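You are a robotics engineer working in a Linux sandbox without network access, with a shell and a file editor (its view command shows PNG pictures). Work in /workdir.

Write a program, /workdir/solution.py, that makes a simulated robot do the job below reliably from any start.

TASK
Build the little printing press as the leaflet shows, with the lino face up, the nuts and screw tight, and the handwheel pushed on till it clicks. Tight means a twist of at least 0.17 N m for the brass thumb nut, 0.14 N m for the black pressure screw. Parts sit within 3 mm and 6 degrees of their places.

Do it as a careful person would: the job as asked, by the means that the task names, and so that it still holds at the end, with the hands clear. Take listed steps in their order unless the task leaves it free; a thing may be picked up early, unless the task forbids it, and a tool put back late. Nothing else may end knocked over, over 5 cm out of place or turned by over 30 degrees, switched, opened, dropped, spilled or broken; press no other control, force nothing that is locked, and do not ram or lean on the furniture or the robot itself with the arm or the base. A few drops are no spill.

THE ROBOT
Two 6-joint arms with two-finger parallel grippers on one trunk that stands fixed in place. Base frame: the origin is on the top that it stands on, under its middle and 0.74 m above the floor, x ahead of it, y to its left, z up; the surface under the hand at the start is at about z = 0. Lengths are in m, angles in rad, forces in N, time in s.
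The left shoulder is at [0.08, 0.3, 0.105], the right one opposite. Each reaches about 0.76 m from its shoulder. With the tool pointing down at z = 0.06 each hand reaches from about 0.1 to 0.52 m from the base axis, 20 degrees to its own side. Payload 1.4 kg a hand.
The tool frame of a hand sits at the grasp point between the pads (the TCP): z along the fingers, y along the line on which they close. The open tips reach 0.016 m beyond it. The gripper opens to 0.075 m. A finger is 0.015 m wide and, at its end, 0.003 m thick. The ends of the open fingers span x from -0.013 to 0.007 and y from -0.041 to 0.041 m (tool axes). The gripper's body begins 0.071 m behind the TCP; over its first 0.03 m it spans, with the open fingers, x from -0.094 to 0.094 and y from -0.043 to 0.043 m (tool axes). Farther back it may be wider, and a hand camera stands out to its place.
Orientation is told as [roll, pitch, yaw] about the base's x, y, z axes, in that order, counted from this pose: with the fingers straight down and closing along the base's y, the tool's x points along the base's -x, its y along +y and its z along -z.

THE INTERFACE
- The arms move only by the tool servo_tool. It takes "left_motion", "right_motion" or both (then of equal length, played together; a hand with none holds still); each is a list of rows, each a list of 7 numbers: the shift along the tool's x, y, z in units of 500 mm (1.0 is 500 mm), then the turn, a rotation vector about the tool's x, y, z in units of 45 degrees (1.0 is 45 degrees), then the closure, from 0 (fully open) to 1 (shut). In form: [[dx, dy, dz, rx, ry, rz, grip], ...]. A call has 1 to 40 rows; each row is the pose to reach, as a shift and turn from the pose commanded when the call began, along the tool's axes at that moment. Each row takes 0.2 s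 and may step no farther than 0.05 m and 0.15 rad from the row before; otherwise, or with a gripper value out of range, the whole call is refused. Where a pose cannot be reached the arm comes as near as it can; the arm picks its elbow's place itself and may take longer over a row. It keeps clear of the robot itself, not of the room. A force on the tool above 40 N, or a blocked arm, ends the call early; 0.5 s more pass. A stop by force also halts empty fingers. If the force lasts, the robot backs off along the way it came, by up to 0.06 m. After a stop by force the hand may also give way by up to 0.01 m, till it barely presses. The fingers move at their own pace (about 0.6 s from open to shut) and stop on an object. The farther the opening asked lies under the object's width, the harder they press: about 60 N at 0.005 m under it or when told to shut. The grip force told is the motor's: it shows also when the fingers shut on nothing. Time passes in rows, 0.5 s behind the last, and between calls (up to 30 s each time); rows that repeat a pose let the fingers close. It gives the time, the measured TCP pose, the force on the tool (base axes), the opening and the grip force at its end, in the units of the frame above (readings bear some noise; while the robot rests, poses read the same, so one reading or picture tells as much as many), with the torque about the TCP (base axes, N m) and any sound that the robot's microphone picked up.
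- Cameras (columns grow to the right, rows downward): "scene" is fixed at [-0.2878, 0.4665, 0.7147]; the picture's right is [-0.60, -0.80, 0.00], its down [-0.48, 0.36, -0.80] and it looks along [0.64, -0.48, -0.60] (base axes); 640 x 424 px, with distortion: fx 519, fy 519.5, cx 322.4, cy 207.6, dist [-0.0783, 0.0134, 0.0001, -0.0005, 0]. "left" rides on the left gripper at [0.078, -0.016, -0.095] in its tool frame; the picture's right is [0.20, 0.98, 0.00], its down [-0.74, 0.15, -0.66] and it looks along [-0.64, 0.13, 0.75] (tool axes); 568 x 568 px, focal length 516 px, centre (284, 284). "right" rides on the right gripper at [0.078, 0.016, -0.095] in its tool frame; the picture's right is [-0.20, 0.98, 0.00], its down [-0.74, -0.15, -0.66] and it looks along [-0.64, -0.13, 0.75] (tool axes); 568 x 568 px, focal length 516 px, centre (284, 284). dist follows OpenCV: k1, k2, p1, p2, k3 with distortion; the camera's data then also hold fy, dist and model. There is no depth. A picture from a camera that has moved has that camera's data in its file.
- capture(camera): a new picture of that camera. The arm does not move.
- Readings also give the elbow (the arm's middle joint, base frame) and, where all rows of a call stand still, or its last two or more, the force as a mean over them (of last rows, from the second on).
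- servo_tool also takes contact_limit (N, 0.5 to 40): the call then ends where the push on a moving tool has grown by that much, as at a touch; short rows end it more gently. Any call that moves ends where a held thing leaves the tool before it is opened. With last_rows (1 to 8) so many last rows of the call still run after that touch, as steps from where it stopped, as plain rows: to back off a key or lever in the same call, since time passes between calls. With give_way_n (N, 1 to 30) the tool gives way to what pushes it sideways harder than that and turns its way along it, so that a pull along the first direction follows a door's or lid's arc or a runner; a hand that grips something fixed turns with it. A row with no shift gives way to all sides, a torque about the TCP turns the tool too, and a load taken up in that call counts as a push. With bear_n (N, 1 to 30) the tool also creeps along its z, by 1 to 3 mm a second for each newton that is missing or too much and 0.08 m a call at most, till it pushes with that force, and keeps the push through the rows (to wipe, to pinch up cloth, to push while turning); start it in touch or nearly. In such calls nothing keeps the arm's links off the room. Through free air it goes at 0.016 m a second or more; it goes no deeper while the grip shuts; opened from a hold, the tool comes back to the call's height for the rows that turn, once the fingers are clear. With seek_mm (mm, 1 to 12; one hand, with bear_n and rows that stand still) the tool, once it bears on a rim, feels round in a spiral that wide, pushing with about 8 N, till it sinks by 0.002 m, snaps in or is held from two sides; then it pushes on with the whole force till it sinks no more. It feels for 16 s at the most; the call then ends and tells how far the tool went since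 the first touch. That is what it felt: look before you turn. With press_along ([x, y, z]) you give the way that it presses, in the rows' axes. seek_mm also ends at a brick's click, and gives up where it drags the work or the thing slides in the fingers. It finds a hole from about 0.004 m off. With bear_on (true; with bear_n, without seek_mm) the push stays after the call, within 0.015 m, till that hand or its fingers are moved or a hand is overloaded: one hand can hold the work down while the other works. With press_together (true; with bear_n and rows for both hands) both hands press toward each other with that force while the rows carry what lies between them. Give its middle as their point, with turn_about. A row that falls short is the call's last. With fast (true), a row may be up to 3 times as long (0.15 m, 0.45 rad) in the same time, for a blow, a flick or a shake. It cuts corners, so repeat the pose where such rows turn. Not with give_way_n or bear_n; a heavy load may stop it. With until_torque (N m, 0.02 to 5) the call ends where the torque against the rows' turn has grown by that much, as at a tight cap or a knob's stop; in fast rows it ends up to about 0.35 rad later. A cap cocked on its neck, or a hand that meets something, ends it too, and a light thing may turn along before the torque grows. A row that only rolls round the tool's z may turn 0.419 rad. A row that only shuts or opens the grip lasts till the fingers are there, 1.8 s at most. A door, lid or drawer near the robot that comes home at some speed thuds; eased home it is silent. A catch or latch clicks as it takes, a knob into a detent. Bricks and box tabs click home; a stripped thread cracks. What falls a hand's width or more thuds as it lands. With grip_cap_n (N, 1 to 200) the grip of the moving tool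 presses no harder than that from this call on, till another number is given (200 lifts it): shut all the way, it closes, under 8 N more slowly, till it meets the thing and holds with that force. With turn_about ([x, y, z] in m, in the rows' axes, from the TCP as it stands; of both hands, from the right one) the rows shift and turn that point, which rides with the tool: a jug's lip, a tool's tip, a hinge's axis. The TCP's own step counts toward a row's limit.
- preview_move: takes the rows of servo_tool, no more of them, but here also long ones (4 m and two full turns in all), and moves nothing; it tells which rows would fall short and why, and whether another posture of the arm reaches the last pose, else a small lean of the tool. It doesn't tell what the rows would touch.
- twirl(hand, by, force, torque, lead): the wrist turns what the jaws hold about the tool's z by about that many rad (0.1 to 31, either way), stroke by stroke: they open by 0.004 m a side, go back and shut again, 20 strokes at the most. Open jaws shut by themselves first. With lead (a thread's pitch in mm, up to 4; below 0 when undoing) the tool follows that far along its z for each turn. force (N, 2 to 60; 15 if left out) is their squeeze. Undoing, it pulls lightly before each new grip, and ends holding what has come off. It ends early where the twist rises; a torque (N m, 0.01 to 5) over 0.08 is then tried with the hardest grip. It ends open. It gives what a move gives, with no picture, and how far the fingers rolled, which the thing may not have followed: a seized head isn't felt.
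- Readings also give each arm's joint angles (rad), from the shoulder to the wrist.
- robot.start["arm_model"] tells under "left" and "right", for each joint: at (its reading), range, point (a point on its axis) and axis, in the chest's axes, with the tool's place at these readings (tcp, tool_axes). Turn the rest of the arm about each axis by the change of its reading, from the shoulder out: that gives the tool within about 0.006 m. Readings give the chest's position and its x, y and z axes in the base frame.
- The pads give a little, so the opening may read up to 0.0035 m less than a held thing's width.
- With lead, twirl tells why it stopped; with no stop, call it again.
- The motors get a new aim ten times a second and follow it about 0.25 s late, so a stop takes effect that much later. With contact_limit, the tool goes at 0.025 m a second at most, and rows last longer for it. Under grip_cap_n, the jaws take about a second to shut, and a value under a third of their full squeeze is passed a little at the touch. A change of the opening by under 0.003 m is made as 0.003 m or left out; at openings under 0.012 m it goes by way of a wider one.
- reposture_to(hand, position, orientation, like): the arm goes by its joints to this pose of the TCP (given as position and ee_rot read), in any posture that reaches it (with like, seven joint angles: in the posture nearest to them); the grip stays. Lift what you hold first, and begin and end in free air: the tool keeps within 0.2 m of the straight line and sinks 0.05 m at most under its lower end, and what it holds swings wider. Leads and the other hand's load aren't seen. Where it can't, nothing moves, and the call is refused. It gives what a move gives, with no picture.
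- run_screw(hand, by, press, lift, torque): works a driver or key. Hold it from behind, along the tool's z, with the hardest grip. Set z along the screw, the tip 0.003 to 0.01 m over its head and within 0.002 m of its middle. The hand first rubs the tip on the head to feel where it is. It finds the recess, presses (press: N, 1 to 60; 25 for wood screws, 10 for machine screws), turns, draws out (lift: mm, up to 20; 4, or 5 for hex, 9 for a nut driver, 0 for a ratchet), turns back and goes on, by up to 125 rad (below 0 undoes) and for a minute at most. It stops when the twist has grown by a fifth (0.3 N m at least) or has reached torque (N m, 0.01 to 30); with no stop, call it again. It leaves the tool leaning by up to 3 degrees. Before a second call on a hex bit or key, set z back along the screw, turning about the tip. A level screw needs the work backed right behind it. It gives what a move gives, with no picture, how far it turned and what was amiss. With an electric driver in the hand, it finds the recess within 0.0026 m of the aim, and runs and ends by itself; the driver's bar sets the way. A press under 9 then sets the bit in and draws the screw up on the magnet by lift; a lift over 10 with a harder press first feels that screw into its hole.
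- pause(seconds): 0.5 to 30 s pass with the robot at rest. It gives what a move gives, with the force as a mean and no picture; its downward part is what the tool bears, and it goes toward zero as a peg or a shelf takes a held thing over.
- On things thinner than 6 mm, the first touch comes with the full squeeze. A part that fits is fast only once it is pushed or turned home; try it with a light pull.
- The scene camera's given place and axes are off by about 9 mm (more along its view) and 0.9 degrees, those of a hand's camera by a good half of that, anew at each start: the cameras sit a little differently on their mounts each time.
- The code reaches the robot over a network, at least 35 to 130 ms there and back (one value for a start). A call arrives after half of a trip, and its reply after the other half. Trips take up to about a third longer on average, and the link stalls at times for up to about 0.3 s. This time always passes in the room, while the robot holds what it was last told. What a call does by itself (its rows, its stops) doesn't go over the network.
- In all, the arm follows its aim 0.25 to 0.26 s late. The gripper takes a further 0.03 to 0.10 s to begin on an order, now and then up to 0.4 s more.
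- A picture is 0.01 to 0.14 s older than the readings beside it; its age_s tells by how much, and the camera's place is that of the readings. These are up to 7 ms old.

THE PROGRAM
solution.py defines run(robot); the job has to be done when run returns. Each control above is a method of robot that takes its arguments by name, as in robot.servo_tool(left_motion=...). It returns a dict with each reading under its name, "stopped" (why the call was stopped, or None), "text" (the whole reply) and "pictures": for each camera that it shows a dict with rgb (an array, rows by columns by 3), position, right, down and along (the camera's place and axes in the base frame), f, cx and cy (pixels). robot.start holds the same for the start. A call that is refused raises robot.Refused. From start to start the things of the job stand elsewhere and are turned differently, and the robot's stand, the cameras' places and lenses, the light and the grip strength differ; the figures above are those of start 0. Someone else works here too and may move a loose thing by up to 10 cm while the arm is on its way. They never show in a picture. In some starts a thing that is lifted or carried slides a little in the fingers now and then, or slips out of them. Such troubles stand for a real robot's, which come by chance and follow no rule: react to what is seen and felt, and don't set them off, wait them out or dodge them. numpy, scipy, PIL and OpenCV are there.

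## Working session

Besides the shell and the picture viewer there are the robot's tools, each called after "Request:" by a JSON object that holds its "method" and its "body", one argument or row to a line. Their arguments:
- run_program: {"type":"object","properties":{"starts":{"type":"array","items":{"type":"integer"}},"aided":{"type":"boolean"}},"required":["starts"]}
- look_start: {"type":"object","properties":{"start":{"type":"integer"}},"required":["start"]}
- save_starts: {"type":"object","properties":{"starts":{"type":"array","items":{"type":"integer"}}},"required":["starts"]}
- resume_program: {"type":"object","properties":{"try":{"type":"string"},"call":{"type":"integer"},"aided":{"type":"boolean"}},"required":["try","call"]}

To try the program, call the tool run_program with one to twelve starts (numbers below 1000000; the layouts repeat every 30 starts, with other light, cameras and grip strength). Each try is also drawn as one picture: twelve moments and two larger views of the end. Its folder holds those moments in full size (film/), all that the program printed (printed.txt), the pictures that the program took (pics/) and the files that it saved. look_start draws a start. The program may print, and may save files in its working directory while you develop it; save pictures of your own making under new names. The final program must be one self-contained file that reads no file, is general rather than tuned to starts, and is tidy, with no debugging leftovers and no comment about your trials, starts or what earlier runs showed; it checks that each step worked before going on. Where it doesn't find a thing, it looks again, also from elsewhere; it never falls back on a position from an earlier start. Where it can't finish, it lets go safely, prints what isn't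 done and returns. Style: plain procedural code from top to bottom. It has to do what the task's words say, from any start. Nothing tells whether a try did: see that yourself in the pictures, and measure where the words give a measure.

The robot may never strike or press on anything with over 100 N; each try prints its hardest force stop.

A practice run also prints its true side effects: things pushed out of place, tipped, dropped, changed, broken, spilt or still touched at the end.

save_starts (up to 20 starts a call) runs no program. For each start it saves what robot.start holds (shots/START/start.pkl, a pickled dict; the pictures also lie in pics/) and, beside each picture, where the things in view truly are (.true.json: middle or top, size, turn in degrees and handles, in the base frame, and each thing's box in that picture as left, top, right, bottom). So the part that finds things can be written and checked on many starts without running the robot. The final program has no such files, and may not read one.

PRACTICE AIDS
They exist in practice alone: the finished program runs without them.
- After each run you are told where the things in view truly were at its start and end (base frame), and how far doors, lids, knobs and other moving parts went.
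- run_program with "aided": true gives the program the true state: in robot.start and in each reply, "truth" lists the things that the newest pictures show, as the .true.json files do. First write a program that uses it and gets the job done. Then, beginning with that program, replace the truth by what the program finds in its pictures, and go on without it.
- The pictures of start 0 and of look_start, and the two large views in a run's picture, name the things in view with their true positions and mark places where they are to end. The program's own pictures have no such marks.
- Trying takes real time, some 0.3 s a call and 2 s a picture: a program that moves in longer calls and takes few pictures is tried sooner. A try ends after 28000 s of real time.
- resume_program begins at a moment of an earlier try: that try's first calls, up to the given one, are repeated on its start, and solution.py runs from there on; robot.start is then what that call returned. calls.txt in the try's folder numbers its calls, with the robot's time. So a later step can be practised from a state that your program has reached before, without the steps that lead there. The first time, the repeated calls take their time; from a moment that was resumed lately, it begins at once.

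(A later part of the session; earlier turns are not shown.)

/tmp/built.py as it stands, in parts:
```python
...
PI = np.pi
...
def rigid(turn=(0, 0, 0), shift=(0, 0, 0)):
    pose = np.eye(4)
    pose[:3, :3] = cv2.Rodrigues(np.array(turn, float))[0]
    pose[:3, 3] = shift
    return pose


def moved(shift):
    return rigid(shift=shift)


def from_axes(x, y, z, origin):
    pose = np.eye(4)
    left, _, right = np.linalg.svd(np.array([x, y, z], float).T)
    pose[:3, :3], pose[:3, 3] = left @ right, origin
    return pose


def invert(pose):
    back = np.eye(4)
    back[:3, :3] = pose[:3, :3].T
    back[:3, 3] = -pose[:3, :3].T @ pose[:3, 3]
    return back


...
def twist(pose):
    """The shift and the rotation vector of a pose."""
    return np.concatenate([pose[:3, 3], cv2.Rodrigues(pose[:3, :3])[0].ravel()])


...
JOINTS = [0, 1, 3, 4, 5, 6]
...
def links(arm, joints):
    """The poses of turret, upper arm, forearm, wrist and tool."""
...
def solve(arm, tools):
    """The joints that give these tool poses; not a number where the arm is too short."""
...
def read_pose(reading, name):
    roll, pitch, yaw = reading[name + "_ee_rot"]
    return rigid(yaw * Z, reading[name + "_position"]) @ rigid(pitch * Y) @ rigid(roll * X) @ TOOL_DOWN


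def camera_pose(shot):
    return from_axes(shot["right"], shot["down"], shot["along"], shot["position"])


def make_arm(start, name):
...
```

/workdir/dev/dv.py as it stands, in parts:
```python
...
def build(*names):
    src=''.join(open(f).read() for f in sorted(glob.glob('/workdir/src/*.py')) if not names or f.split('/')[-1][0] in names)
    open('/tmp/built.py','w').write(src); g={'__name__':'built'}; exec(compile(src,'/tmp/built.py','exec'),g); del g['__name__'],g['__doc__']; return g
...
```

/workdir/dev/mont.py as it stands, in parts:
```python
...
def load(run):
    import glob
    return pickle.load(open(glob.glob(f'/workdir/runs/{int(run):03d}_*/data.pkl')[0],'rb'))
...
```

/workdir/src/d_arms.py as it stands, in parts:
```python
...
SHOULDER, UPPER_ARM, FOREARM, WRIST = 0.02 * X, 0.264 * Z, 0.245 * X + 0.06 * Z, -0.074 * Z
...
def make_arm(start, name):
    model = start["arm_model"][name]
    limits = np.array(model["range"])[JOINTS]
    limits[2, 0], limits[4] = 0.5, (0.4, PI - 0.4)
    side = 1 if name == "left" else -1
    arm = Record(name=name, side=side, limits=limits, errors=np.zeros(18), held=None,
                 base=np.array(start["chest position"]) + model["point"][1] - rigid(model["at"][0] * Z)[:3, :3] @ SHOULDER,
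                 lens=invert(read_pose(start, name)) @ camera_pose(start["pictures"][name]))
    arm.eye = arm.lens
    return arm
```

```bash
cd /workdir; cat dev/p1.py; echo ------; cat dev/g3.py; echo -----; cat dev/mont.py; echo ----; cat solution.py; ls start0 start0/pics; ls runs/012_start19 runs/012_start19/* | head -60
```

```text
# seed parts from truth by brute-force oriented search, store poses
from dv import *
import pm
g=build('a','c');globals().update(g)
NAMES={'bronze fork bearing':'bearing','black pressure block':'block','steel roller':'steel','black rubber roller':'rubber','press bed':'bed','lino block':'lino','steel yoke':'yoke','green bridge plate':'bridge','brass thumb nut':'nut','black pressure screw':'screw','red handwheel':'wheel'}
def truth_rot(k,t):
    y=np.radians(t['yaw']);Rz=lambda a:rigid(Z*a)
    if k in('bearing','block'): return [Rz(y+PI/2)] if t['tilt']<45 else [Rz(y+a)@rigid(X*PI/2) for a in np.arange(12)*PI/6]
    if k in('steel','rubber','wheel'): return [Rz(0)]
    if k in('bed','lino'): return [Rz(y+PI/2)]
    if k in('yoke',): return [Rz(y+PI/2)]
    if k=='bridge': return [Rz(y+PI/2)]
    if k=='screw' and t['tilt']>45: return [Rz(y+a)@rigid(X*PI/2) for a in np.arange(12)*PI/6]
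    return [Rz(0)]
def rmaps(view):
    s=cv2.resize(view.image,None,fx=.5,fy=.5,interpolation=cv2.INTER_AREA);gx,gy=cv2.Sobel(s,-1,1,0)/8,cv2.Sobel(s,-1,0,1)/8
    a,b=(gx*gx-gy*gy).sum(2),(2*gx*gy).sum(2);m=np.hypot(a,b)+1e-6;mag=np.sqrt(m);mag=np.maximum(mag-0.8*cv2.blur(mag,(7,7)),0);st=mag**2/(mag**2+0.25)
    return np.array([cv2.GaussianBlur(cv2.dilate(st*np.maximum(0,(a*np.cos(2*t)+b*np.sin(2*t))/m)**2,np.ones((3,3))),(0,0),0.8) for t in np.arange(8)*PI/8]).astype(np.float32)
OUT={}
S={k:make_shape(*getattr(pm,k)(pm.PAR[k]),step=1.5) for k in pm.PAR}
rng=np.random.default_rng(0)
for run,idx in((12,range(25)),(10,range(15,31)),(7,range(6,32))):
    d=load(run)
    for i in idx:
        s=d['shots'][i];p=s['pic'];view=make_view(p,from_axes(p['right'],p['down'],p['along'],p['position']));M=np.pad(rmaps(view),((0,0),(200,200),(200,200)))
        for t in s['truth'] or []:
            k=NAMES.get(t['name']);
            if not k: continue
            c=apply(invert(view.pose),np.array(t['centre']));u=project(view,c)
            if c[2]>(0.3 if k in('steel','rubber','bed','bridge','wheel','nut') else 0.23) or not(60<u[0]<508 and 50<u[1]<(330 if k=="steel" else 270)): continue
            sh=S[k];C=[]
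            for R in truth_rot(k,t):
                for n in range(40):
                    P=rigid(rng.normal(size=3)*(0.05+np.radians(min(t['tilt']%90,30))*.7)*(n>0),t['centre'])@R@moved(-sh.centre)
                    rel=moved(c*rng.normal()*0.04*(n>0))@invert(view.pose)@P;e=outline(sh,invert(rel)[:3,3]);e=e[rng.permutation(len(e))[:100]]
                    _,px,nr=edge_pixels(view,rel,e);b=(np.arctan2(nr[:,1],nr[:,0])/PI*8).round().astype(int)%8;px=((px-.5)/2).round().astype(int).clip(-150,430)+200
                    acc=sum(M[bb,y-40:y+41,x-40:x+41] for bb,(x,y) in zip(b,px))/len(e);v,uu=np.unravel_index(acc.argmax(),acc.shape)
                    C.append((acc.max(),turned_about([0,0,0],np.cross(unit(np.r_[u-view.centre,516]),unit(np.r_[u-view.centre+[2*(uu-40),2*(v-40)],516])))@rel))
            C.sort(key=lambda c:-c[0]);best=None
            for sc,rel in C[:4]:
                th=Record(shape=sh,pose=view.pose@rel,swell=0);W=Record(pose=th.pose.copy())
                adjust([th],[(view,th)],[tie(W,np.eye(4),th,np.eye(4),[20,20,20,10,10,10])],[],(4,3,3,2,2,1.5,1,1))
                _,px,nr=edge_pixels(view,invert(view.pose)@th.pose,seen_edges(view,th,[]));w=match_edges(view,px,nr,1)[1].mean()
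                if best is None or w>best[0]: best=(w,sc,th.pose)
            print(run,i,k,'%.2f %.2f'%best[:2],end=' | ');OUT.setdefault(k,[]).append((run,i,best[0],best[2]))
pickle.dump(OUT,open('seed.pkl','wb'))
------
from g2 import *
import io,contextlib
p,G=pickle.load(open('gp.pkl','rb'))
for g in G: g[1]=g[1][:3]
free=['a0','b0','t0','z1','a1','b1','z2','t2','a3','b3','t3','a4','t4','c3']
p.update(z1=10,a1=-8)
print(gfit(p,free,G,(4,4,3,3,2,2,1.5,1,1)))
def search(pic,h,w):
    M=Model(*hand(p,w),step=1.5);C=inv(mount0(h));i,P,uv,n=samples(pic,M,C);k=(M.S[i,2]>-0.03)&(np.abs(M.S[i,5])+(M.S[i,2]>0.0155)>0.3);P,n=P[k],n[k]
    F=feat(pic).mean(2);gx,gy=[cv2.GaussianBlur(cv2.Sobel(F,-1,*d)/8,(0,0),1.5) for d in((1,0),(0,1))]
    r=np.arange(-12,12.1,0.75)/1000;D=np.stack(np.meshgrid(r,r,r[::2]),-1).reshape(-1,3)
    uv=proj(pic,P[None]+D[:,None]).round().astype(int).clip(0,567)
    sc=np.minimum(np.abs(gx[uv[...,1],uv[...,0]]*n[:,0]+gy[uv[...,1],uv[...,0]]*n[:,1]),4).mean(1)
    return T(p=D[sc.argmax()])@C
for s in range(30):
    d=pickle.load(open(f'../shots/{s}/start.pkl','rb'))
    for h in('left','right'): G.append([h,[(d['pictures'][h],0.075)],search(d['pictures'][h],h,0.075)])
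r=gfit(p,[],G,(4,3,2,2,1.5));
for it in range(2):
    r=gfit(p,free,G,(2,2,1.5,1,1,1));print(r[2::2].mean(0),r[3::2].mean(0),r[2:].std(0),np.abs(r).max(0))
E=np.array([(inv(g[2])@inv(mount0(g[0])))[:3,3] for g in G[2:]])*1000;print('tool-frame mean',E.mean(0),np.array([inv(g[2])[:3,3]-mount0(g[0])[:3,3] for g in G[2:]]).mean(0)*1000)
pickle.dump((p,G[:2]),open('gp2.pkl','wb'))
-----
import pickle,cv2,numpy as np,sys
def load(run):
    import glob
    return pickle.load(open(glob.glob(f'/workdir/runs/{int(run):03d}_*/data.pkl')[0],'rb'))
def bright(im,g=0.6):
    return (255*(im/255.)**g).astype(np.uint8)
def mont(ims,cols,path='/workdir/pics/a.png'):
    H=max(i.shape[0] for i in ims);W=max(i.shape[1] for i in ims)
    ims=[np.pad(i,((0,H-i.shape[0]),(0,W-i.shape[1]),(0,0))) for i in ims]
    while len(ims)%cols: ims.append(ims[0]*0)
    cv2.imwrite(path,np.vstack([np.hstack(ims[i:i+cols]) for i in range(0,len(ims),cols)])[...,::-1])
----
import numpy as np, cv2, json, pickle, time
from scipy.spatial.transform import Rotation as Rot
R0=np.diag([-1.,1,-1])
def rpy2R(e): return Rot.from_euler('xyz',e).as_matrix()@R0
def R2rpy(R): return Rot.from_matrix(R@R0).as_euler('xyz')
def rod(a,t):
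    K=np.array([[0,-a[2],a[1]],[a[2],0,-a[0]],[-a[1],a[0],0]])
    return np.eye(3)+np.sin(t)*K+(1-np.cos(t))*K@K
J=[0,1,3,4,5,6]
class Arm:
    def __init__(s,m,chest):
        s.at=np.array(m['at'])[J]; s.rng=np.array(m['range'])[J]
        s.pt=np.array(m['point'])[J]+chest; s.ax=np.array(m['axis'])[J]; s.ax/=np.linalg.norm(s.ax,axis=1)[:,None]
        s.tcp=np.array(m['tcp'])+chest; s.R=Rot.from_matrix(np.array(m['tool_axes']).T).as_matrix()
    def fk(s,q,jac=False):
        R=np.eye(3);t=np.zeros(3);P=[];A=[]
        for i in range(6):
            P.append(R@s.pt[i]+t);A.append(R@s.ax[i])
            Ri=rod(s.ax[i],q[i]-s.at[i])
            t=t+R@(s.pt[i]-Ri@s.pt[i]);R=R@Ri
        p=R@s.tcp+t
        if jac:
            P=np.array(P);A=np.array(A)
            return p,R@s.R,np.vstack([np.cross(A,p-P).T,A.T]),P,A
        return p,R@s.R
    def ik(s,p,R,q=None):
        q=(s.at if q is None else q).copy()
        for _ in range(60):
            pp,RR,Jm,_,_=s.fk(q,True)
            e=np.r_[p-pp,Rot.from_matrix(R@RR.T).as_rotvec()]
            if np.abs(e).max()<1e-6: return q,True
            d=np.linalg.solve(Jm.T@Jm+1e-6*np.eye(6),Jm.T@e)
            q+=d*min(1,0.4/np.abs(d).max())
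        return q,False
    def margin(s,q): return np.minimum(q-s.rng[:,0],s.rng[:,1]-q)
class Bot:
    def __init__(s,robot):
        s.r=robot; s.last=robot.start; st=robot.start
        s.arm={h:Arm(st['arm_model'][h],np.array(st['chest position'])) for h in('left','right')}
        s.cmd={h:(np.array([0.4,0.295*(1 if h=='left' else -1),0.125]),rpy2R([0,0,0])) for h in('left','right')}
        s.g={'left':0,'right':0}; s.log=[]; s.shots=[]
    def q(s,h): return np.array(s.last[h+'_joint angles'])[J]
    def pose(s,h): return np.array(s.last[h+'_position']),rpy2R(s.last[h+'_ee_rot'])
    def rows(s,h,poses,g=None,**kw):
        if g is not None: s.g[h]=g
        for i in range(0,len(poses),40):
            p0,Ra=s.cmd[h]
            rows=[[*(Ra.T@(p-p0)/0.5),*(Rot.from_matrix(Ra.T@R).as_rotvec()/(np.pi/4)),s.g[h]] for p,R in poses[i:i+40]]
            r=s.r.servo_tool(**{h+'_motion':[[float(x) for x in a] for a in rows]},**kw); s.last=r
            s.cmd[h]=poses[i:i+40][-1]
            s.log.append(dict(h=h,cmd=s.cmd[h],r={k:v for k,v in r.items() if k!='pictures'}))
            if r['stopped'] or 'out of reach' in r['text']: 
                print('STOP',r['stopped'],[l for l in r['text'].split('\n') if 'reach' in l])
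                if not kw: s.sync(h); return None
        return r
    def sync(s,h):
        p,R=s.pose(h); q,_=s.arm[h].ik(p,R,s.q(h)); q=np.clip(q,s.arm[h].rng[:,0]+0.03,s.arm[h].rng[:,1]-0.03); p,R=s.arm[h].fk(q)
        try: s.last=s.r.reposture_to(hand=h,position=[float(x) for x in p],orientation=[float(x) for x in R2rpy(R)])
        except s.r.Refused as e: print('refused',e)
        s.cmd[h]=(p,R)
    def jmove(s,h,p,R,g=None,hold=1):
        a=s.arm[h]; q0,_=a.ik(*s.cmd[h],s.q(h)); q1,ok=a.ik(np.array(p,float),R,q0)
        if not ok or a.margin(q1).min()<0.005: return None
        n=1
        while True:
            P=[a.fk(q0+(q1-q0)*k/n) for k in range(n+1)]
            if max(max(np.linalg.norm(u[0]-v[0])/0.04,Rot.from_matrix(u[1].T@v[1]).magnitude()/0.12) for u,v in zip(P,P[1:]))<1: break
            n+=1
        return s.rows(h,P[1:]+P[-1:]*hold,g)
    def lmove(s,h,p,R=None,g=None,step=0.03,hold=1,**kw):
        p0,Ra=s.cmd[h]; R=Ra if R is None else R; p=np.array(p,float)
        rv=Rot.from_matrix(Ra.T@R).as_rotvec()
        n=int(max(np.linalg.norm(p-p0)/step,np.linalg.norm(rv)/0.12))+1
        P=[(p0+(p-p0)*k/n,Ra@Rot.from_rotvec(rv*k/n).as_matrix()) for k in range(1,n+1)]
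        return s.rows(h,P+P[-1:]*hold,g,**kw)
    def shot(s,h,tag=''):
        r=s.r.capture(camera=h); pic=r['pictures'][h]
        d=dict(tag=tag,h=h,pic={k:v for k,v in pic.items()},truth=r.get('truth'),read={k:v for k,v in s.last.items() if k not in('pictures','truth')},cmd=s.cmd.get(h))
        s.shots.append(d); return d
    def save(s):
        pickle.dump(dict(log=s.log,shots=s.shots,start={k:v for k,v in s.r.start.items()}),open('data.pkl','wb'))
CAMP={'left':np.array([0.078,-0.016,-0.095]),'right':np.array([0.078,0.016,-0.095])}
def radial(h,p,pitch,roll_z=0):
    """tool leaning outward from the arm's base by pitch, turned about its own z"""
    az=np.arctan2(p[1]-(0.3 if h=='left' else -0.3),p[0]-0.06)
    return rpy2R([0,-pitch,az])@rod([0,0,1],roll_z)
CAMA={'left':np.array([[0.2,0.98,0],[-0.74,0.15,-0.66],[-0.64,0.13,0.75]]),'right':np.array([[-0.2,0.98,0],[-0.74,-0.15,-0.66],[-0.64,-0.13,0.75]])}
def viewpose(h,target,dist,R,row=200):
    ray=CAMA[h][2]+CAMA[h][1]*(row-284)/516; ray/=np.linalg.norm(ray)
    return np.array(target)-R@(CAMP[h]+ray*dist),R
def run(robot):
    b=Bot(robot)
    T=robot.start['truth']; T=T['things'] if isinstance(T,dict) else T
    F=np.array([t['centre'] for t in T if t['name']=='steel yoke'][0])-[0.02,0.165,-0.058]
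    def view(h,t,d,pi,roll=0,row=140,tag='',lean=0):
        R=radial(h,t['centre'],pi,roll)@rod([1,0,0],lean)
        p,R=viewpose(h,t['centre'],d,R,row)
        if b.jmove(h,p,R): b.shot(h,tag)['thing']=t
    for h,sg in(('left',1),('right',-1)): b.sync(h)
    for t in T:
        c=np.array(t['centre']); n=t['name']
        if n=='bronze fork bearing' or (n=='black pressure block' and c[1]>F[1]+0.12) or n=='black pressure screw':
            for pi,roll,d in((0,-1.0,0.16),(0.7,0,0.16),(0.0,1.0,0.16),(0.6,-0.9,0.17),(0.6,0.9,0.17)):
                view('left',t,d,pi,roll,tag=n)
    b.jmove('left',[0.25,0.33,0.2],rpy2R([0,-0.3,0]))
    for t in T:
        n=t['name']
        if n in('steel roller','black rubber roller','red handwheel','green bridge plate'):
            for pi,roll,d in((0.3,-1.4,0.22),(0.5,0,0.22),(0.3,1.4,0.22)):
                view('right',t,d+0.03*(n=='steel roller'),pi,roll,row=160,tag=n)
    b.save()
start0:
pics

start0/pics:
000_left.json
000_left.png
000_right.json
000_right.png
000_scene.json
000_scene.png
runs/012_start19/calls.txt
runs/012_start19/data.pkl
runs/012_start19/film.png
runs/012_start19/printed.txt
runs/012_start19/solution.py

runs/012_start19:
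calls.txt
data.pkl
film
film.png
pics
printed.txt
solution.py

runs/012_start19/film:
00_0s.png
01_8s.png
02_24s.png
03_30s.png
04_45s.png
05_52s.png
06_65s.png
07_71s.png
08_87s.png
09_94s.png
10_106s.png
11_106s.png

runs/012_start19/pics:
000_left.json
000_left.png
000_right.json
000_right.png
000_scene.json
000_scene.png
004_left.json
004_left.png
007_left.json
007_left.png
009_left.json
009_left.png
012_left.json
012_left.png
014_left.json
014_left.png
017_left.json
017_left.png
019_left.json
019_left.png
022_left.json
022_left.png
024_left.json
024_left.png
027_left.json
027_left.png
029_left.json
029_left.png
036_left.json
036_left.png
```

View /workdir/start0/pics/000_scene.png

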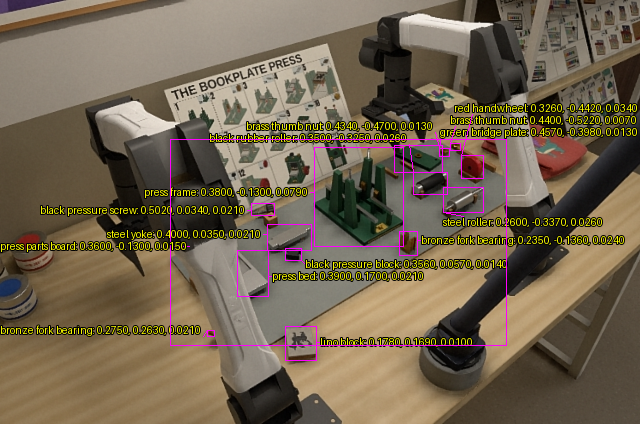

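```bash
cd /workdir/dev; cat > c1.py <<'E'
from dv import *
globals().update(build())
for s in list(range(0,30,3))+[25]:
    d=pickle.load(open(f'../shots/{s}/start.pkl','rb'));o=[]
    for h in('left','right'):
        a=make_arm(d,h);q=np.array(d[h+'_joint angles'])[JOINTS]
        o+=[(solve(a,read_pose(d,h))-q)*1000,twist(a.lens)*1000]
    print(s,*[x.round(1) for x in o[:3]])
print({k:v for k,v in d['pictures']['left'].items() if k!='rgb'}); print([k for k in d]); print(d['arm_model']['left']['point'][:2], d['chest position'])
d=load(12)
a=make_arm(d['start'],'left')
for s in d['shots'][:6]:
    r=s['read'];q=np.array(r['left_joint angles'])[JOINTS]
    print((solve(a,read_pose(r,'left'))-q)*1000,(solve(a,camera_pose(s['pic'])@invert(a.lens))-q)*1000,(solve(a,from_axes(*s['cmd'][1].T,s['cmd'][0]))-q)*1000)
print(r['text'])
E
python c1.py
```

```text
0 [-17.4   1.4  -0.6  -0.3  17.9 -17.4] [  77.6  -16.8  -94.7 -599.4 -487.9 1303.3] [-1.2  1.6 -2.4  0.3 -0.4 -0.2]
3 [-14.4  -0.8   2.3  -0.9   9.8 -16.4] [  78.2  -17.   -95.  -599.9 -487.3 1301.5] [ 0.2 -0.7  2.3 -2.2 -0.3  1.2]
6 [-15.4  -0.5   0.5  -0.5  17.8 -15.4] [  78.7  -17.4  -94.1 -599.2 -486.9 1304.1] [ 0.4  0.4 -0.1 -0.9 -0.4  1.4]
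9 [-16.6   1.5  -1.7  -0.3   9.8 -19.6] [  78.6  -15.6  -94.8 -599.4 -488.5 1302.4] [ 0.3 -0.1  1.  -0.3 -0.4  0.2]
12 [-16.7  -0.    0.6  -1.1  19.9 -16.7] [  77.2  -16.9  -95.2 -597.2 -487.7 1305.7] [-0.9 -1.8  2.7 -1.4 -0.3 -0.9]
15 [-17.6  -1.5   0.    1.    9.8 -17.6] [  76.8  -16.2  -95.  -598.7 -488.7 1302.2] [-1.7  0.5 -0.5 -0.4 -0.3 -0.7]
18 [-16.5  -0.3  -1.1  -1.1  13.8 -19.5] [  78.1  -17.1  -95.2 -598.4 -489.2 1303.3] [-0.3  0.9 -1.3 -0.1 -0.5  1.7]
21 [-16.5  -0.4   1.3  -0.4  13.9 -19.5] [  77.9  -16.6  -94.9 -600.  -487.3 1305. ] [-0.   1.  -1.4  0.9 -0.3 -0. ]
24 [-16.5  -0.    0.9   0.7  13.9 -16.5] [  77.5  -17.   -94.9 -599.3 -488.  1303.2] [ 0.1 -0.4 -0.9  1.9 -0.5  0.1]
27 [-16.4  -0.   -1.5   1.   17.8 -16.4] [  77.2  -16.3  -94.7 -600.7 -487.7 1303.7] [-0.2  1.  -2.9  1.4 -0.3 -2.2]
25 [-16.   -1.9   2.3  -0.9  13.8 -16. ] [  77.4  -17.5  -94.9 -600.1 -487.8 1301.7] [-1.1 -1.7  0.2 -0.9 -0.3  0.9]
{'position': array([0.32 , 0.279, 0.217]), 'right': array([-0.205,  0.979, -0.006]), 'down': array([0.74 , 0.159, 0.654]), 'along': array([ 0.641,  0.129, -0.757]), 'f': 516.4, 'cx': 284.0, 'cy': 284.0, 'age_s': 0.026}
['stopped', 'text', 'time', 'left_position', 'left_ee_rot', 'left_wrist_force', 'left_wrist_torque', 'left_gripper_width', 'left_grasp_force', 'left_joint angles', 'left_elbow', 'right_position', 'right_ee_rot', 'right_wrist_force', 'right_wrist_torque', 'right_gripper_width', 'right_grasp_force', 'right_joint angles', 'right_elbow', 'chest position', 'chest axes', 'pictures', 'arm_model']
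[[0.06, 0.3, -0.0409], [0.08, 0.2998, 0.0]] [0.0001, 0.0, 0.1051]
[-1880.899    -1.279     1.452    -1.019    10.072 -1656.871] [-1880.907    -1.128     1.243    -0.314    10.537 -1658.016] [-1888.895    -9.599     9.958    -8.766     4.796 -1671.377]
[-2169.764    -3.524     0.995     1.167    36.863     2.49 ] [-2173.024     0.939    -2.845     1.975    35.07      0.61 ] [-2175.709   -12.528    13.117    -8.934    27.98     12.092]
[-2487.984    -1.919     2.203    -1.283    -6.295  1707.019] [-2491.921     1.243    -1.661     0.503    -6.418  1704.166] [-2494.183    10.912   -11.79      6.472    -3.204  1708.334]
[-1754.691    -0.979     0.778     0.864   248.043 -1395.366] [-1754.847     0.516    -1.323     2.645   248.634 -1393.899] [-1748.69     -7.23      9.047    -7.322   255.556 -1403.053]
[-2630.537    -1.12      1.687     0.188  -230.829  1423.942] [-2635.286     2.109    -1.603     1.92   -233.088  1421.53 ] [-2638.818    -2.939    -5.113    -2.313  -237.24   1431.754]
[ -746.777     0.199    -1.651     0.144   -13.999 -1714.757] [ -746.594    -1.052     0.008     0.075   -14.313 -1715.048] [ -735.596    11.121   -17.179    10.65     -7.204 -1718.175]
time: 24.3
left_position: [0.3387, 0.1559, 0.0629]
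left_ee_rot: [0.0, -0.009, 0.483]
left_wrist_force: [-4.3, 0.9, -1.9]
left_wrist_torque: [0.02, -0.03, -0.06]
left_gripper_width: 0.075
left_grasp_force: 0.1
left_joint angles: [0.374, 0.281, 0.0, 1.751, 1.105, 1.578, 0.859]
left_elbow: [0.1472, 0.2659, 0.3592]
right_position: [0.3954, -0.2954, 0.1252]
right_ee_rot: [0.007, 0.021, -0.002]
right_wrist_force: [1.1, 0.6, 0.5]
right_wrist_torque: [0.01, 0.03, -0.02]
right_gripper_width: 0.075
right_grasp_force: 0.1
right_joint angles: [0.009, 0.442, 0.0, 1.286, 1.433, 1.564, 0.01]
right_elbow: [0.1929, -0.2989, 0.344]
left joints allow a turn about the tool's z of: [3.142, -1.047]
chest position: [-0.0002, -0.0002, 0.1049]
chest axes: [[1.0, 0.0, 0.0], [0.0, 1.0, 0.0], [0.0, 0.0, 1.0]]
```

```bash
cd /workdir/dev; cat > c1.py <<'E'
from dv import *
globals().update(build())
np.set_printoptions(precision=5)
d=load(12);print(d['shots'][3]['pic']['position'],d['shots'][3]['pic']['right']);print(d['start']['arm_model']['left']);print(d['start']['arm_model']['right']['axis'])
np.set_printoptions(precision=2)
for run in (9,10,12,7):
  d=load(run)
  for h in('left','right'):
    a=make_arm(d['start'],h);a.base=np.array([0.06,0.3*a.side,0.105]);R=[]
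    for s in d['shots']:
        if s['h']!=h: continue
        r=s['read'];q=np.array(r[h+'_joint angles'])[JOINTS]
        if h=='left': q=q*[-1,1,1,1,-1,-1]+[0,0,0,0,PI,0]
        T=links(a,q)[-1];P=read_pose(r,h);C=camera_pose(s['pic'])
        R.append([twist(invert(T)@P),twist(invert(T)@C@invert(a.lens)),twist(invert(P)@C@invert(a.lens))])
    R=np.array(R)*1000
    if len(R)>3: print(run,h,len(R),'J-P',R[:,0].mean(0),R[:,0].std(0),'J-C',R[:,1].std(0),'P-C',R[:,2].std(0))
E
python c1.py
```

```text
[0.0735 0.1277 0.1176] [ 0.0805  0.8657 -0.4942]
{'at': [0.00873, 0.43389, 0.0, 1.31179, 1.40935, 1.56486, 0.00908], 'range': [[-2.58309, 3.01942], [-1.53589, 2.05949], [0.0, 0.0], [0.03491, 3.05433], [-1.53589, 1.53589], [0.03491, 3.10669], [-2.05949, 2.05949]], 'point': [[0.06, 0.3, -0.0409], [0.08, 0.2998, 0.0], [0.08, 0.2998, 0.0], [0.191, 0.2988, 0.2396], [0.4427, 0.2966, 0.2561], [0.4812, 0.2963, 0.1815], [0.4412, 0.2965, 0.1468]], 'axis': [[0.0, 0.0, -1.0], [0.0087, 1.0, 0.0], [0.0, 0.0, 0.0], [0.0087, 1.0, 0.0], [0.0087, 1.0, 0.0], [0.9999, -0.0087, -0.0133], [0.0134, 0.0058, 0.9999]], 'slides': [False, False, False, False, False, False, False], 'tcp': [0.3955, 0.2957, 0.0164], 'tool_axes': [[-0.9999, -0.0003, 0.0134], [-0.0004, 1.0, -0.0058], [-0.0134, -0.0058, -0.9999]]}
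[[0.0, 0.0, 1.0], [-0.0086, 1.0, 0.0], [0.0, 0.0, 0.0], [-0.0086, 1.0, 0.0], [-0.0086, 1.0, 0.0], [-0.9997, -0.0085, 0.0213], [-0.0214, 0.007, -0.9997]]
9 left 14 J-P [ 0.01  0.01 -0.15 -0.1  -0.48 -0.08] [0.22 0.2  0.22 0.83 1.03 0.82] J-C [0.78 0.34 0.27 0.88 0.67 0.73] P-C [0.7  0.28 0.14 0.77 0.56 0.73]
9 right 14 J-P [ 0.02 -0.06 -0.02  0.01 -0.18 -0.14] [0.22 0.18 0.15 1.08 0.96 1.13] J-C [1.04 0.56 0.22 0.67 0.7  0.82] P-C [0.93 0.53 0.24 0.91 0.75 0.63]
10 left 26 J-P [ 0.05 -0.06 -0.07  0.12 -0.13 -0.39] [0.31 0.24 0.24 0.94 1.12 0.95] J-C [0.68 0.37 0.29 0.95 1.1  0.95] P-C [0.65 0.3  0.22 0.98 0.81 0.63]
10 right 5 J-P [-0.09 -0.08 -0.11 -0.57 -0.83  0.09] [0.22 0.2  0.22 0.9  0.2  0.16] J-C [0.13 0.22 0.23 0.59 0.14 0.25] P-C [0.14 0.06 0.09 0.35 0.17 0.25]
12 left 15 J-P [-0.   -0.16  0.04  0.1  -0.12  0.31] [0.28 0.22 0.18 0.83 0.74 0.97] J-C [0.58 0.24 0.35 0.74 1.   0.89] P-C [0.48 0.26 0.3  0.7  0.77 0.89]
12 right 10 J-P [-0.04 -0.08 -0.03 -0.14 -0.33  0.08] [0.22 0.23 0.18 1.12 0.77 1.08] J-C [0.77 0.58 0.14 0.95 0.81 0.76] P-C [0.65 0.56 0.12 0.77 0.82 0.73]
7 left 15 J-P [ 0.06  0.01 -0.03  0.2   0.12 -0.01] [0.3  0.2  0.2  0.85 1.1  1.07] J-C [0.63 0.36 0.21 0.77 0.83 0.82] P-C [0.58 0.35 0.11 0.45 0.74 0.57]
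7 right 17 J-P [-0.   -0.03 -0.03 -0.04 -0.23 -0.06] [0.17 0.16 0.22 0.73 0.77 0.65] J-C [0.71 0.57 0.22 0.89 0.81 0.7 ] P-C [0.72 0.57 0.16 0.65 0.59 0.69]
```

```bash
cd /workdir/dev; python - <<'E'
import re
s=open('../src/d_arms.py').read()
s=s.replace('''    limits[2, 0], limits[4] = 0.5, (0.4, PI - 0.4)
''','''    limits[0] = np.sort(limits[0] * model["axis"][0][2])
    limits[2, 0], limits[4] = 0.5, (0.4, PI - 0.4)
''')
s=s.replace('''base=np.array(start["chest position"]) + model["point"][1] - rigid(model["at"][0] * Z)[:3, :3] @ SHOULDER,''','''base=np.add(start["chest position"], [*model["point"][0][:2], model["point"][1][2]]),''')
open('../src/d_arms.py','w').write(s)
E
cat > c2.py <<'E'
from dv import *
globals().update(build())
np.set_printoptions(precision=1)
for f in sorted(glob.glob('../runs/00[79]*/data.pkl')+glob.glob('../runs/01*/data.pkl')):
  d=pickle.load(open(f,'rb'))
  for h in('left','right'):
    a=make_arm(d['start'],h);L=[l for l in d['log'] if l['h']==h and 'reach' not in l['r']['text']]
    if len(L)<8: continue
    Q=np.array([solve(a,read_pose(l['r'],h)) for l in L]);A=np.array([solve(a,from_axes(*l['cmd'][1].T,l['cmd'][0])) for l in L])
    D=np.diff(A,axis=0);E=(A-Q)[1:]*1000;o=[]
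    for j in range(6):
        k=(abs(D[:,j])>0.04)&(abs(E[:,j])<40);s=np.sign(D[k,j]);c=np.linalg.lstsq(np.c_[s,s*0+1],E[k,j],rcond=None)[0];o.append('%4.1f %4.1f ~%.1f'%(*c,np.std(E[k,j]-c[0]*s-c[1])))
    print(f[8:19],h[0],' | '.join(o))
E
python c2.py
```

```text
007_start6/ l  0.4 -3.6 ~3.3 |  8.7 15.2 ~4.1 | 12.1 -12.7 ~10.3 |  9.5  6.5 ~5.8 | -2.9 -2.9 ~0.0 |  8.6  0.6 ~3.3
007_start6/ r  5.3  6.0 ~3.2 |  7.8 -4.1 ~4.6 |  7.5  6.0 ~9.9 |  5.7 -12.5 ~4.1 | 11.7 11.3 ~2.5 |  7.3  2.8 ~2.6
009_start1/ l  6.0  0.1 ~4.9 |  7.2  0.8 ~2.3 | 10.9 -2.6 ~3.3 |  7.6  0.5 ~3.7 | 10.4 -1.0 ~3.7 |  4.3  0.2 ~4.9
009_start1/ r  7.5  1.9 ~9.1 |  5.5 -0.1 ~5.2 | 10.3 -1.8 ~7.1 | 10.0  0.8 ~5.2 | 10.9  0.5 ~7.0 |  7.9  2.6 ~7.0
009_start13 l  4.3  0.0 ~1.6 | 10.9  1.6 ~3.4 | 12.9 -4.6 ~5.6 | 10.4  1.2 ~4.1 |  7.9  0.1 ~2.2 |  6.3  0.7 ~2.9
009_start13 r  2.9 -3.0 ~4.8 |  5.1 -0.4 ~4.0 |  9.4  0.6 ~5.6 |  6.5 -2.4 ~4.7 |  4.7 -1.2 ~3.7 |  8.9 -3.4 ~3.0
009_start25 l  1.9 -1.4 ~2.9 |  9.1 -0.5 ~3.2 | 10.9 -1.3 ~5.6 |  7.9 -0.1 ~3.9 |  7.6 -1.3 ~3.2 |  6.8 -0.5 ~3.4
009_start25 r  4.7  1.8 ~3.9 |  6.2 -0.6 ~4.3 | 10.3  0.8 ~6.5 |  8.7 -0.6 ~6.0 |  7.1  1.4 ~2.2 |  4.9  2.0 ~4.9
009_start8/ l  3.9 -0.5 ~1.4 |  9.8 -1.0 ~3.3 | 11.0  1.0 ~5.3 |  8.9 -2.3 ~4.6 |  7.7 -1.7 ~1.8 |  6.1 -0.2 ~1.8
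009_start8/ r  3.7 -0.1 ~3.0 |  8.1  0.7 ~3.0 | 10.4 -1.6 ~3.2 |  7.8 -1.3 ~2.9 |  6.8 -0.2 ~3.0 |  7.5 -0.9 ~4.8
010_start3/ l  3.2 -0.5 ~5.2 | 11.9  1.2 ~2.9 | 12.3 -1.4 ~5.2 |  9.6 -1.0 ~5.7 |  3.8 -0.1 ~3.4 |  4.9  0.3 ~5.4
010_start3/ r  3.9 -0.7 ~2.4 |  7.9  0.9 ~2.6 |  7.9 -3.7 ~2.0 |  4.7 -0.0 ~2.1 |  3.9  0.3 ~0.7 |  8.4  0.5 ~2.9
011_start25 r  2.5  0.2 ~1.2 | 11.2 -3.6 ~1.3 | 11.4 -0.1 ~0.8 |  5.6 -5.6 ~0.0 |  3.4  3.4 ~0.0 |  6.5 -0.3 ~3.2
012_start19 l  5.3  0.6 ~3.5 |  7.8  3.2 ~3.2 | 10.8 -3.0 ~4.4 |  8.3  0.7 ~6.4 |  6.0  0.8 ~3.2 |  5.1 -1.1 ~6.4
012_start19 r  1.5  1.3 ~2.2 |  9.5  1.3 ~4.6 | 11.4  5.6 ~3.2 |  9.2 -6.6 ~2.8 |  5.5  4.3 ~0.2 |  7.5 -9.2 ~3.7
```

```bash
cd /workdir; cat > src/e_motion.py <<'E'

# ---------------------------------------------------------------- commanding the arms
# A joint trails its command by its friction (the play) and by its load (the droop).

world = Record()
PLAY = np.array([4, 9, 10, 8, 7, 6]) * 0.001
FULL_OPENING = 0.075


def take(reading):
    for arm in world.arms:
        arm.joints = solve(arm, read_pose(reading, arm.name))
        arm.opening = reading[arm.name + "_gripper_width"]
        arm.force = np.array(reading[arm.name + "_wrist_force"])
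    return reading


def reset_aim(arm):
    """Gives the arm a command that is known for sure."""
    arm.aim = arm.joints.clip(arm.limits[:, 0] + 0.01, arm.limits[:, 1] - 0.01)
    pose = links(arm, arm.aim)[-1]
    level = pose @ TOOL_DOWN
    angles = [np.arctan2(level[2, 1], level[2, 2]), -np.arcsin(level[2, 0]), np.arctan2(level[1, 0], level[0, 0])]
    take(world.robot.reposture_to(hand=arm.name, position=pose[:3, 3].tolist(), orientation=np.array(angles).tolist()))


def send(arm, aims, **options):
    """Plays commanded postures as rows, and tells whether all of them were followed."""
    for first in range(0, len(aims), 24):
        batch = np.array(aims[first:first + 24])
        steps = [twist(pose) for pose in invert(links(arm, arm.aim)[-1]) @ links(arm, batch)[-1]]
        rows = [[*(step[:3] / 0.5).tolist(), *(step[3:] / (PI / 4)).tolist(), float(arm.closure)] for step in steps]
        reading = take(world.robot.servo_tool(**{arm.name + "_motion": rows}, **options))
        arm.aim = batch[-1]
        if reading["stopped"] or "out of reach" in reading["text"] or "would meet" in reading["text"]:
            arm.aim = arm.joints + arm.droop
            return False
    return True
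E
cat > dev/mk.py <<'E'
import sys,glob
src=''.join(open(f).read() for f in sorted(glob.glob('/workdir/src/*.py')))
for f in sys.argv[1:]: src+='\n\n'+open('/workdir/dev/'+f).read()
open('/workdir/solution.py','w').write(src)
E
cat > dev/x1.py <<'E'
def run(robot):
    import pickle,os
    np.set_printoptions(precision=1,suppress=True,linewidth=200)
    print(os.getcwd(),os.path.exists('/workdir/dev/x1.py'))
    world.robot=robot;world.arms=[make_arm(robot.start,h) for h in('left','right')];take(robot.start);LOG=[]
    a=world.arms[0];a.closure=0;a.droop=np.zeros(6);reset_aim(a)
    def go(q,n,tag,hold=0,**kw):
        ok=send(a,[a.aim+(q-a.aim)*min(k,n)/n for k in range(1,n+1+hold)],**kw);LOG.append((tag,a.aim.copy(),a.joints.copy(),a.force.copy()));return ok
    q0=solve(a,rigid(-0.3*Y,(0.33,0.4,0.16))@TOOL_DOWN);go(q0,6,'go')
    sg=np.array([1,1,-1,1,1,1])
    for step in (0.004,):
        for k in list(range(1,11))+list(range(9,-11,-1))+list(range(-9,1)): go(q0+sg*k*step,1,'stair')
    for amp,n in((0.03,1),(0.1,3),(0.1,8)):
        for s in(1,-1,1,-1): go(q0+sg*s*amp,n*2,'big%g_%d'%(amp,n))
    for k in range(3): take(robot.pause(seconds=2));LOG.append(('pause',a.aim.copy(),a.joints.copy(),a.force.copy()))
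    P=lambda z,x=0.3,y=0.42:solve(a,moved((x,y,z))@TOOL_DOWN)
    a.closure=1;go(P(0.06),10,'over')
    for z in np.arange(0.05,-0.041,-0.005): go(P(z),1,'press')
    go(P(0.06),5,'up')
    r0=world.robot.servo_tool
    def spy(**kw):
        r=r0(**kw);print([l for l in r['text'].split('\n') if not l.startswith(('left_','right_','chest'))],r['stopped']);return r
    world.robot=Record(servo_tool=spy,reposture_to=robot.reposture_to)
    z=lambda t:print(t,links(a,a.joints)[-1][:3,3]*1000,a.force)
    go(P(-0.04),10,'contact',contact_limit=8);z('contact');T=links(a,a.aim)[-1]
    go(solve(a,moved(0.04*Z)@T),4,'lift');z('lift40');go(solve(a,moved(0.05*Z)@T),4,'lift');z('lift50')
    reset_aim(a);z('reset');go(P(0.03),4,'down');z('down30')
    go(a.aim,12,'bear',bear_n=10);z('bear10');T=links(a,a.aim)[-1];go(solve(a,moved(0.04*Z)@T),4,'lift');z('lift40')
    pickle.dump(LOG,open('log.pkl','wb'))
E
python dev/mk.py x1.py
```

```text
(no output)
```

Request:
{"method": "run_program", "body": {
  "starts": [2]
}}

```text
start 2: the program ran to its end; ended at 102 s after 85 calls; force stops 0; side effects: none; picture: runs/013_start2/film.png
truly, at the start (base frame, m): bronze fork bearing middle [0.198, 0.091, 0.018], turned 169.0 degrees; black pressure block middle [0.323, 0.212, 0.014], turned -17.0 degrees; bronze fork bearing middle [0.255, -0.035, 0.024], turned 109.0 degrees; black pressure block middle [0.452, 0.075, 0.014], turned -96.0 degrees; steel roller middle [0.26, -0.237, 0.026], turned 149.0 degrees; press bed middle [0.39, 0.27, 0.021], turned -90.0 degrees; lino block middle [0.199, 0.234, 0.011], turned -56.0 degrees; black rubber roller middle [0.35, -0.225, 0.026], turned 170.0 degrees; steel yoke middle [0.4, 0.135, 0.021], turned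 -90.0 degrees; green bridge plate middle [0.432, -0.269, 0.021], turned 90.0 degrees; brass thumb nut middle [0.356, -0.387, 0.013], turned 161.0 degrees; brass thumb nut middle [0.525, -0.388, 0.007], turned 13.0 degrees; black pressure screw middle [0.466, 0.159, 0.021], turned -169.0 degrees; red handwheel middle [0.326, -0.342, 0.034], turned -180.0 degrees; press frame middle [0.38, -0.03, 0.079], turned -90.0 degrees; press parts board middle [0.36, -0.03, 0.015], turned -90.0 degrees
truly, at the end (base frame, m): bronze fork bearing middle [0.198, 0.091, 0.018], turned 169.0 degrees; black pressure block middle [0.323, 0.212, 0.014], turned -17.0 degrees; bronze fork bearing middle [0.255, -0.035, 0.024], turned 109.0 degrees; black pressure block middle [0.452, 0.075, 0.014], turned -96.0 degrees; steel roller middle [0.26, -0.237, 0.026], turned 149.0 degrees; press bed middle [0.39, 0.27, 0.021], turned -90.0 degrees; lino block middle [0.199, 0.234, 0.011], turned -56.0 degrees; black rubber roller middle [0.35, -0.225, 0.026], turned 170.0 degrees; steel yoke middle [0.4, 0.135, 0.021], turned -90.0 degrees; green bridge plate middle [0.432, -0.269, 0.021], turned 90.0 degrees; brass thumb nut middle [0.356, -0.387, 0.013], turned 161.0 degrees; brass thumb nut middle [0.525, -0.388, 0.007], turned 13.0 degrees; black pressure screw middle [0.466, 0.159, 0.021], turned -169.0 degrees; red handwheel middle [0.326, -0.342, 0.034], turned -180.0 degrees; press frame middle [0.38, -0.03, 0.079], turned -90.0 degrees; press parts board middle [0.36, -0.03, 0.015], turned -90.0 degrees
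/workdir/runs/013_start2 True
['time: 92.8', "left joints allow a turn about the tool's z of: [1.745, -2.618]", "stopped in row 7 (left hand): the force on the tool changed by as much as was asked; the commanded pose now lies on the row's line, as far along as the tool got"] stopped in row 7 (left hand): the force on the tool changed by as much as was asked; the commanded pose now lies on the row's line, as far along as the tool got
contact [306.  421.7  15.4] [-2.4 -0.8 -0.1]
['time: 94.2', "left joints allow a turn about the tool's z of: [1.745, -2.618]"] None
lift40 [304.  421.2  50.3] [ 2.9  0.2 -3. ]
['time: 95.6', "left joints allow a turn about the tool's z of: [1.571, -2.618]"] None
lift50 [304.3 421.2  60.3] [-0.3 -1.4 -2.4]
reset [304.7 421.3  60.2] [2.1 0.8 1. ]
['time: 97.8', "left joints allow a turn about the tool's z of: [1.745, -2.618]"] None
down30 [302.  419.8  34.4] [0.7 0.3 2.3]
['time: 100.8', "left joints allow a turn about the tool's z of: [1.745, -2.618]"] None
bear10 [302.5 420.3  15. ] [ 2.9  1.  10.8]
['time: 102.2', "left joints allow a turn about the tool's z of: [1.745, -2.618]"] None
lift40 [298.5 418.1  35.2] [ 0.1  0.3 -1.7]
```

```bash
cd /workdir/dev; python - <<'E'
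from dv import *
globals().update(build())
np.set_printoptions(precision=0)
L=pickle.load(open('../runs/013_start2/log.pkl','rb'));a=Record(base=np.array([.06,.3,.105]))
for i,(t,A,Q,F) in enumerate(L):
    if t=='stair' and i>30: continue
    print('%-8s'%t,' '.join('%4.0f'%x for x in (A-Q)*1000),'|',*(('%.1f %.1f'%(links(a,A)[-1][2,3]*1e3,links(a,Q)[-1][2,3]*1e3),F) if t in('press','over') else ()))
E
```

```text
go          6   -9    3   -2    8   10 |
stair       4   -3   -4    3    9    3 |
stair       3    0   -6    4    9    7 |
stair       4    4  -10    8   11    8 |
stair       5    8  -14   12    9    5 |
stair       7   10  -17   13   13    8 |
stair       4    4   -9    5   10    9 |
stair       3    9  -11    7    6    4 |
stair       4   11  -14   11    9    5 |
stair       1    2   -4    5    9    7 |
stair       3    5   -8    9   12   10 |
stair      -1    2   -4    4    8    4 |
stair      -4   -0   -1   -0    3   -2 |
stair      -6   -3    3   -5   -1   -6 |
stair      -7   -9    9   -7   -3   -7 |
stair      -7  -11   12  -11   -5   -9 |
stair      -6  -15   15  -14   -8  -11 |
stair      -5  -12   15  -14   -4   -3 |
stair      -6  -16   18  -17   -7   -4 |
stair      -9   -8   10  -10  -13  -10 |
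stair      -5   -8    8   -8   -9   -2 |
stair      -5   -8    9   -8   -6   -7 |
stair      -7  -11   10  -10   -9   -9 |
stair      -4   -7    8  -10   -5   -3 |
stair      -4  -12   11  -13   -7   -2 |
stair      -8  -10   12  -10  -14   -9 |
stair      -5   -7    6   -5   -7   -2 |
stair      -8  -12   10  -11  -12   -7 |
stair      -5  -14   11   -9  -10  -11 |
stair      -7   -7    5   -6  -12   -9 |
stair      -5  -11    9   -9  -14   -6 |
big0.03_1    4    8  -12   10    6    2 |
big0.03_1   -6  -12   13  -10   -8   -6 |
big0.03_1    3    6  -11   10    7    3 |
big0.03_1   -8  -12   15  -13  -10  -10 |
big0.1_3    4   10  -17   12    9    7 |
big0.1_3   -7   -7    7   -6  -13   -8 |
big0.1_3    5    8  -13    9    8    9 |
big0.1_3   -6  -11   11  -10  -11   -5 |
big0.1_8    5   14  -20   15   11    9 |
big0.1_8   -7   -9   10   -9  -10   -7 |
big0.1_8    5    5   -8    7   11   11 |
big0.1_8   -0   -7    6   -6   -6   -0 |
pause      -1   -7    4   -4   -6   -1 |
pause      -0   -7    4   -4   -6   -0 |
pause      -0   -6    3   -3   -6   -0 |
over        5   11    3   -1   -5    5 | 60.2 63.6 [ 0. -0.  1.]
press       1   12    0    1   -5    1 | 50.2 53.1 [ 3. -1.  2.]
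press       1   10    4   -1   -5    1 | 45.2 48.5 [3. 0. 2.]
press       2   11    4   -4   -5    2 | 40.2 43.7 [0. 0. 1.]
press       1   11    4   -2   -5    1 | 35.2 38.7 [ 0. -1.  1.]
press       2   12    5   -4   -5    2 | 30.2 34.3 [-0. -1.  2.]
press       1   15   -0    0   -4    1 | 25.2 28.9 [-0. -1.  2.]
press       2   14    3   -4   -5    2 | 20.2 24.3 [ 1. -0.  2.]
press       3   13    1   -3   -5    3 | 15.2 18.8 [1. 1. 1.]
press       1   15    6  -10   -5    1 | 10.2 15.4 [-2. -1.  2.]
press       0   24   16  -29   -5    0 | 5.2 15.2 [ 1. -1.  9.]
press       1   33   26  -48   -5    1 | 0.2 15.0 [ 2.  0. 11.]
press       1   42   37  -67   -5    1 | -4.8 14.9 [ 2.  1. 15.]
press       1   51   46  -86   -5    1 | -9.8 14.7 [ 3. -1. 19.]
press       2   66   49  -99   -3    2 | -14.8 14.5 [ 2. -0. 22.]
press       2   77   58 -119   -3    2 | -19.8 14.4 [ 2. -0. 25.]
press       4   87   62 -136    2    4 | -24.8 13.4 [ 1. -1. 28.]
press       4   91   69 -156    2    4 | -29.8 11.1 [ 2. -2. 32.]
press       4  100   76 -175    2    4 | -34.8 10.2 [ 2. -1. 33.]
press       4  111   83 -194    2    4 | -39.8 10.0 [ 2. -2. 38.]
up          3   -9   -9    9    2    3 |
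contact     0    0    0    0    0    0 |
lift       -0  -22    2   -6    1   -0 |
lift        0  -23    2   -6    1    0 |
down        5    6   12  -12    3    3 |
bear        4  -25  -32   64    3    2 |
lift        5  -43  -95  124    3    4 |
```

```bash
cd /workdir; cat > dev/x1.py <<'E'
def run(robot):
    import pickle,os
    world.robot=robot;world.arms=[make_arm(robot.start,h) for h in('left','right')];take(robot.start);LOG=[]
    a=world.arms[1];a.closure=0;a.droop=np.zeros(6);reset_aim(a);last={}
    def spy(**kw):
        last.update(robot.servo_tool(**kw));return last
    world.robot=Record(servo_tool=spy,reposture_to=robot.reposture_to)
    def log(tag): LOG.append((tag,a.aim.copy(),a.joints.copy(),np.array(last['right_joint angles'])[JOINTS]))
    def go(q,n,tag,hold=0,**kw):
        send(a,[a.aim+(q-a.aim)*min(k,n)/n for k in range(1,n+1+hold)],**kw);log(tag)
    q0=solve(a,rigid(-0.3*Y,(0.33,-0.33,0.16))@TOOL_DOWN);go(q0,6,'go')
    for j in (0,1,2,3):
        e=np.eye(6)[j];go(q0-0.03*e,2,'pre');go(q0,2,'pre')
        for k in range(1,21): go(q0+e*k*0.0015,1,'j%d'%j)
    rng=np.random.default_rng(0);T=links(a,q0)[-1]
    for n,hold in((1,0),(4,0),(4,3),(10,0)):
        for k in range(8):
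            D=moved(rng.normal(size=3)*0.002*(k>3))@T
            go(solve(a,moved(0.03*Z)@D),2,'up');go(solve(a,D),n,'rep%d_%d'%(n,hold),hold)
    for amps in (np.linspace(1.8,0.5,8),np.repeat(np.linspace(1.8,0.6,6),2),np.linspace(3,0.8,16)):
        for k in range(8):
            q=q0+rng.normal(size=6)*0.02;go(q,1,'near')
            sg=np.array([(-1)**(i//(2 if len(amps)==12 else 1)) for i in range(len(amps))])
            send(a,[q+s*m*PLAY*[1,1,-1,1,1,1] for s,m in zip(sg,amps)]+[q]);log('dither%d'%len(amps))
    pickle.dump(LOG,open('log.pkl','wb'))
E
python dev/mk.py x1.py
```

```text
(no output)
```

Request:
{"method": "run_program", "body": {
  "starts": [2]
}}

```text
start 2: the program ran to its end; ended at 259 s after 202 calls; force stops 0; side effects: none; picture: runs/014_start2/film.png
truly, at the start (base frame, m): bronze fork bearing middle [0.198, 0.091, 0.018], turned 169.0 degrees; black pressure block middle [0.323, 0.212, 0.014], turned -17.0 degrees; bronze fork bearing middle [0.255, -0.035, 0.024], turned 109.0 degrees; black pressure block middle [0.452, 0.075, 0.014], turned -96.0 degrees; steel roller middle [0.26, -0.237, 0.026], turned 149.0 degrees; press bed middle [0.39, 0.27, 0.021], turned -90.0 degrees; lino block middle [0.199, 0.234, 0.011], turned -56.0 degrees; black rubber roller middle [0.35, -0.225, 0.026], turned 170.0 degrees; steel yoke middle [0.4, 0.135, 0.021], turned -90.0 degrees; green bridge plate middle [0.432, -0.269, 0.021], turned 90.0 degrees; brass thumb nut middle [0.356, -0.387, 0.013], turned 161.0 degrees; brass thumb nut middle [0.525, -0.388, 0.007], turned 13.0 degrees; black pressure screw middle [0.466, 0.159, 0.021], turned -169.0 degrees; red handwheel middle [0.326, -0.342, 0.034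], turned -180.0 degrees; press frame middle [0.38, -0.03, 0.079], turned -90.0 degrees; press parts board middle [0.36, -0.03, 0.015], turned -90.0 degrees
truly, at the end (base frame, m): bronze fork bearing middle [0.198, 0.091, 0.018], turned 169.0 degrees; black pressure block middle [0.323, 0.212, 0.014], turned -17.0 degrees; bronze fork bearing middle [0.255, -0.035, 0.024], turned 109.0 degrees; black pressure block middle [0.452, 0.075, 0.014], turned -96.0 degrees; steel roller middle [0.26, -0.237, 0.026], turned 149.0 degrees; press bed middle [0.39, 0.27, 0.021], turned -90.0 degrees; lino block middle [0.199, 0.234, 0.011], turned -56.0 degrees; black rubber roller middle [0.35, -0.225, 0.026], turned 170.0 degrees; steel yoke middle [0.4, 0.135, 0.021], turned -90.0 degrees; green bridge plate middle [0.432, -0.269, 0.021], turned 90.0 degrees; brass thumb nut middle [0.356, -0.387, 0.013], turned 161.0 degrees; brass thumb nut middle [0.525, -0.388, 0.007], turned 13.0 degrees; black pressure screw middle [0.466, 0.159, 0.021], turned -169.0 degrees; red handwheel middle [0.326, -0.342, 0.034], turned -180.0 degrees; folded red t-shirt middle [0.3, -0.565, 0.031], turned -89.0 degrees; folded red t-shirt middle [0.31, -0.561, 0.01], turned -91.0 degrees
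```

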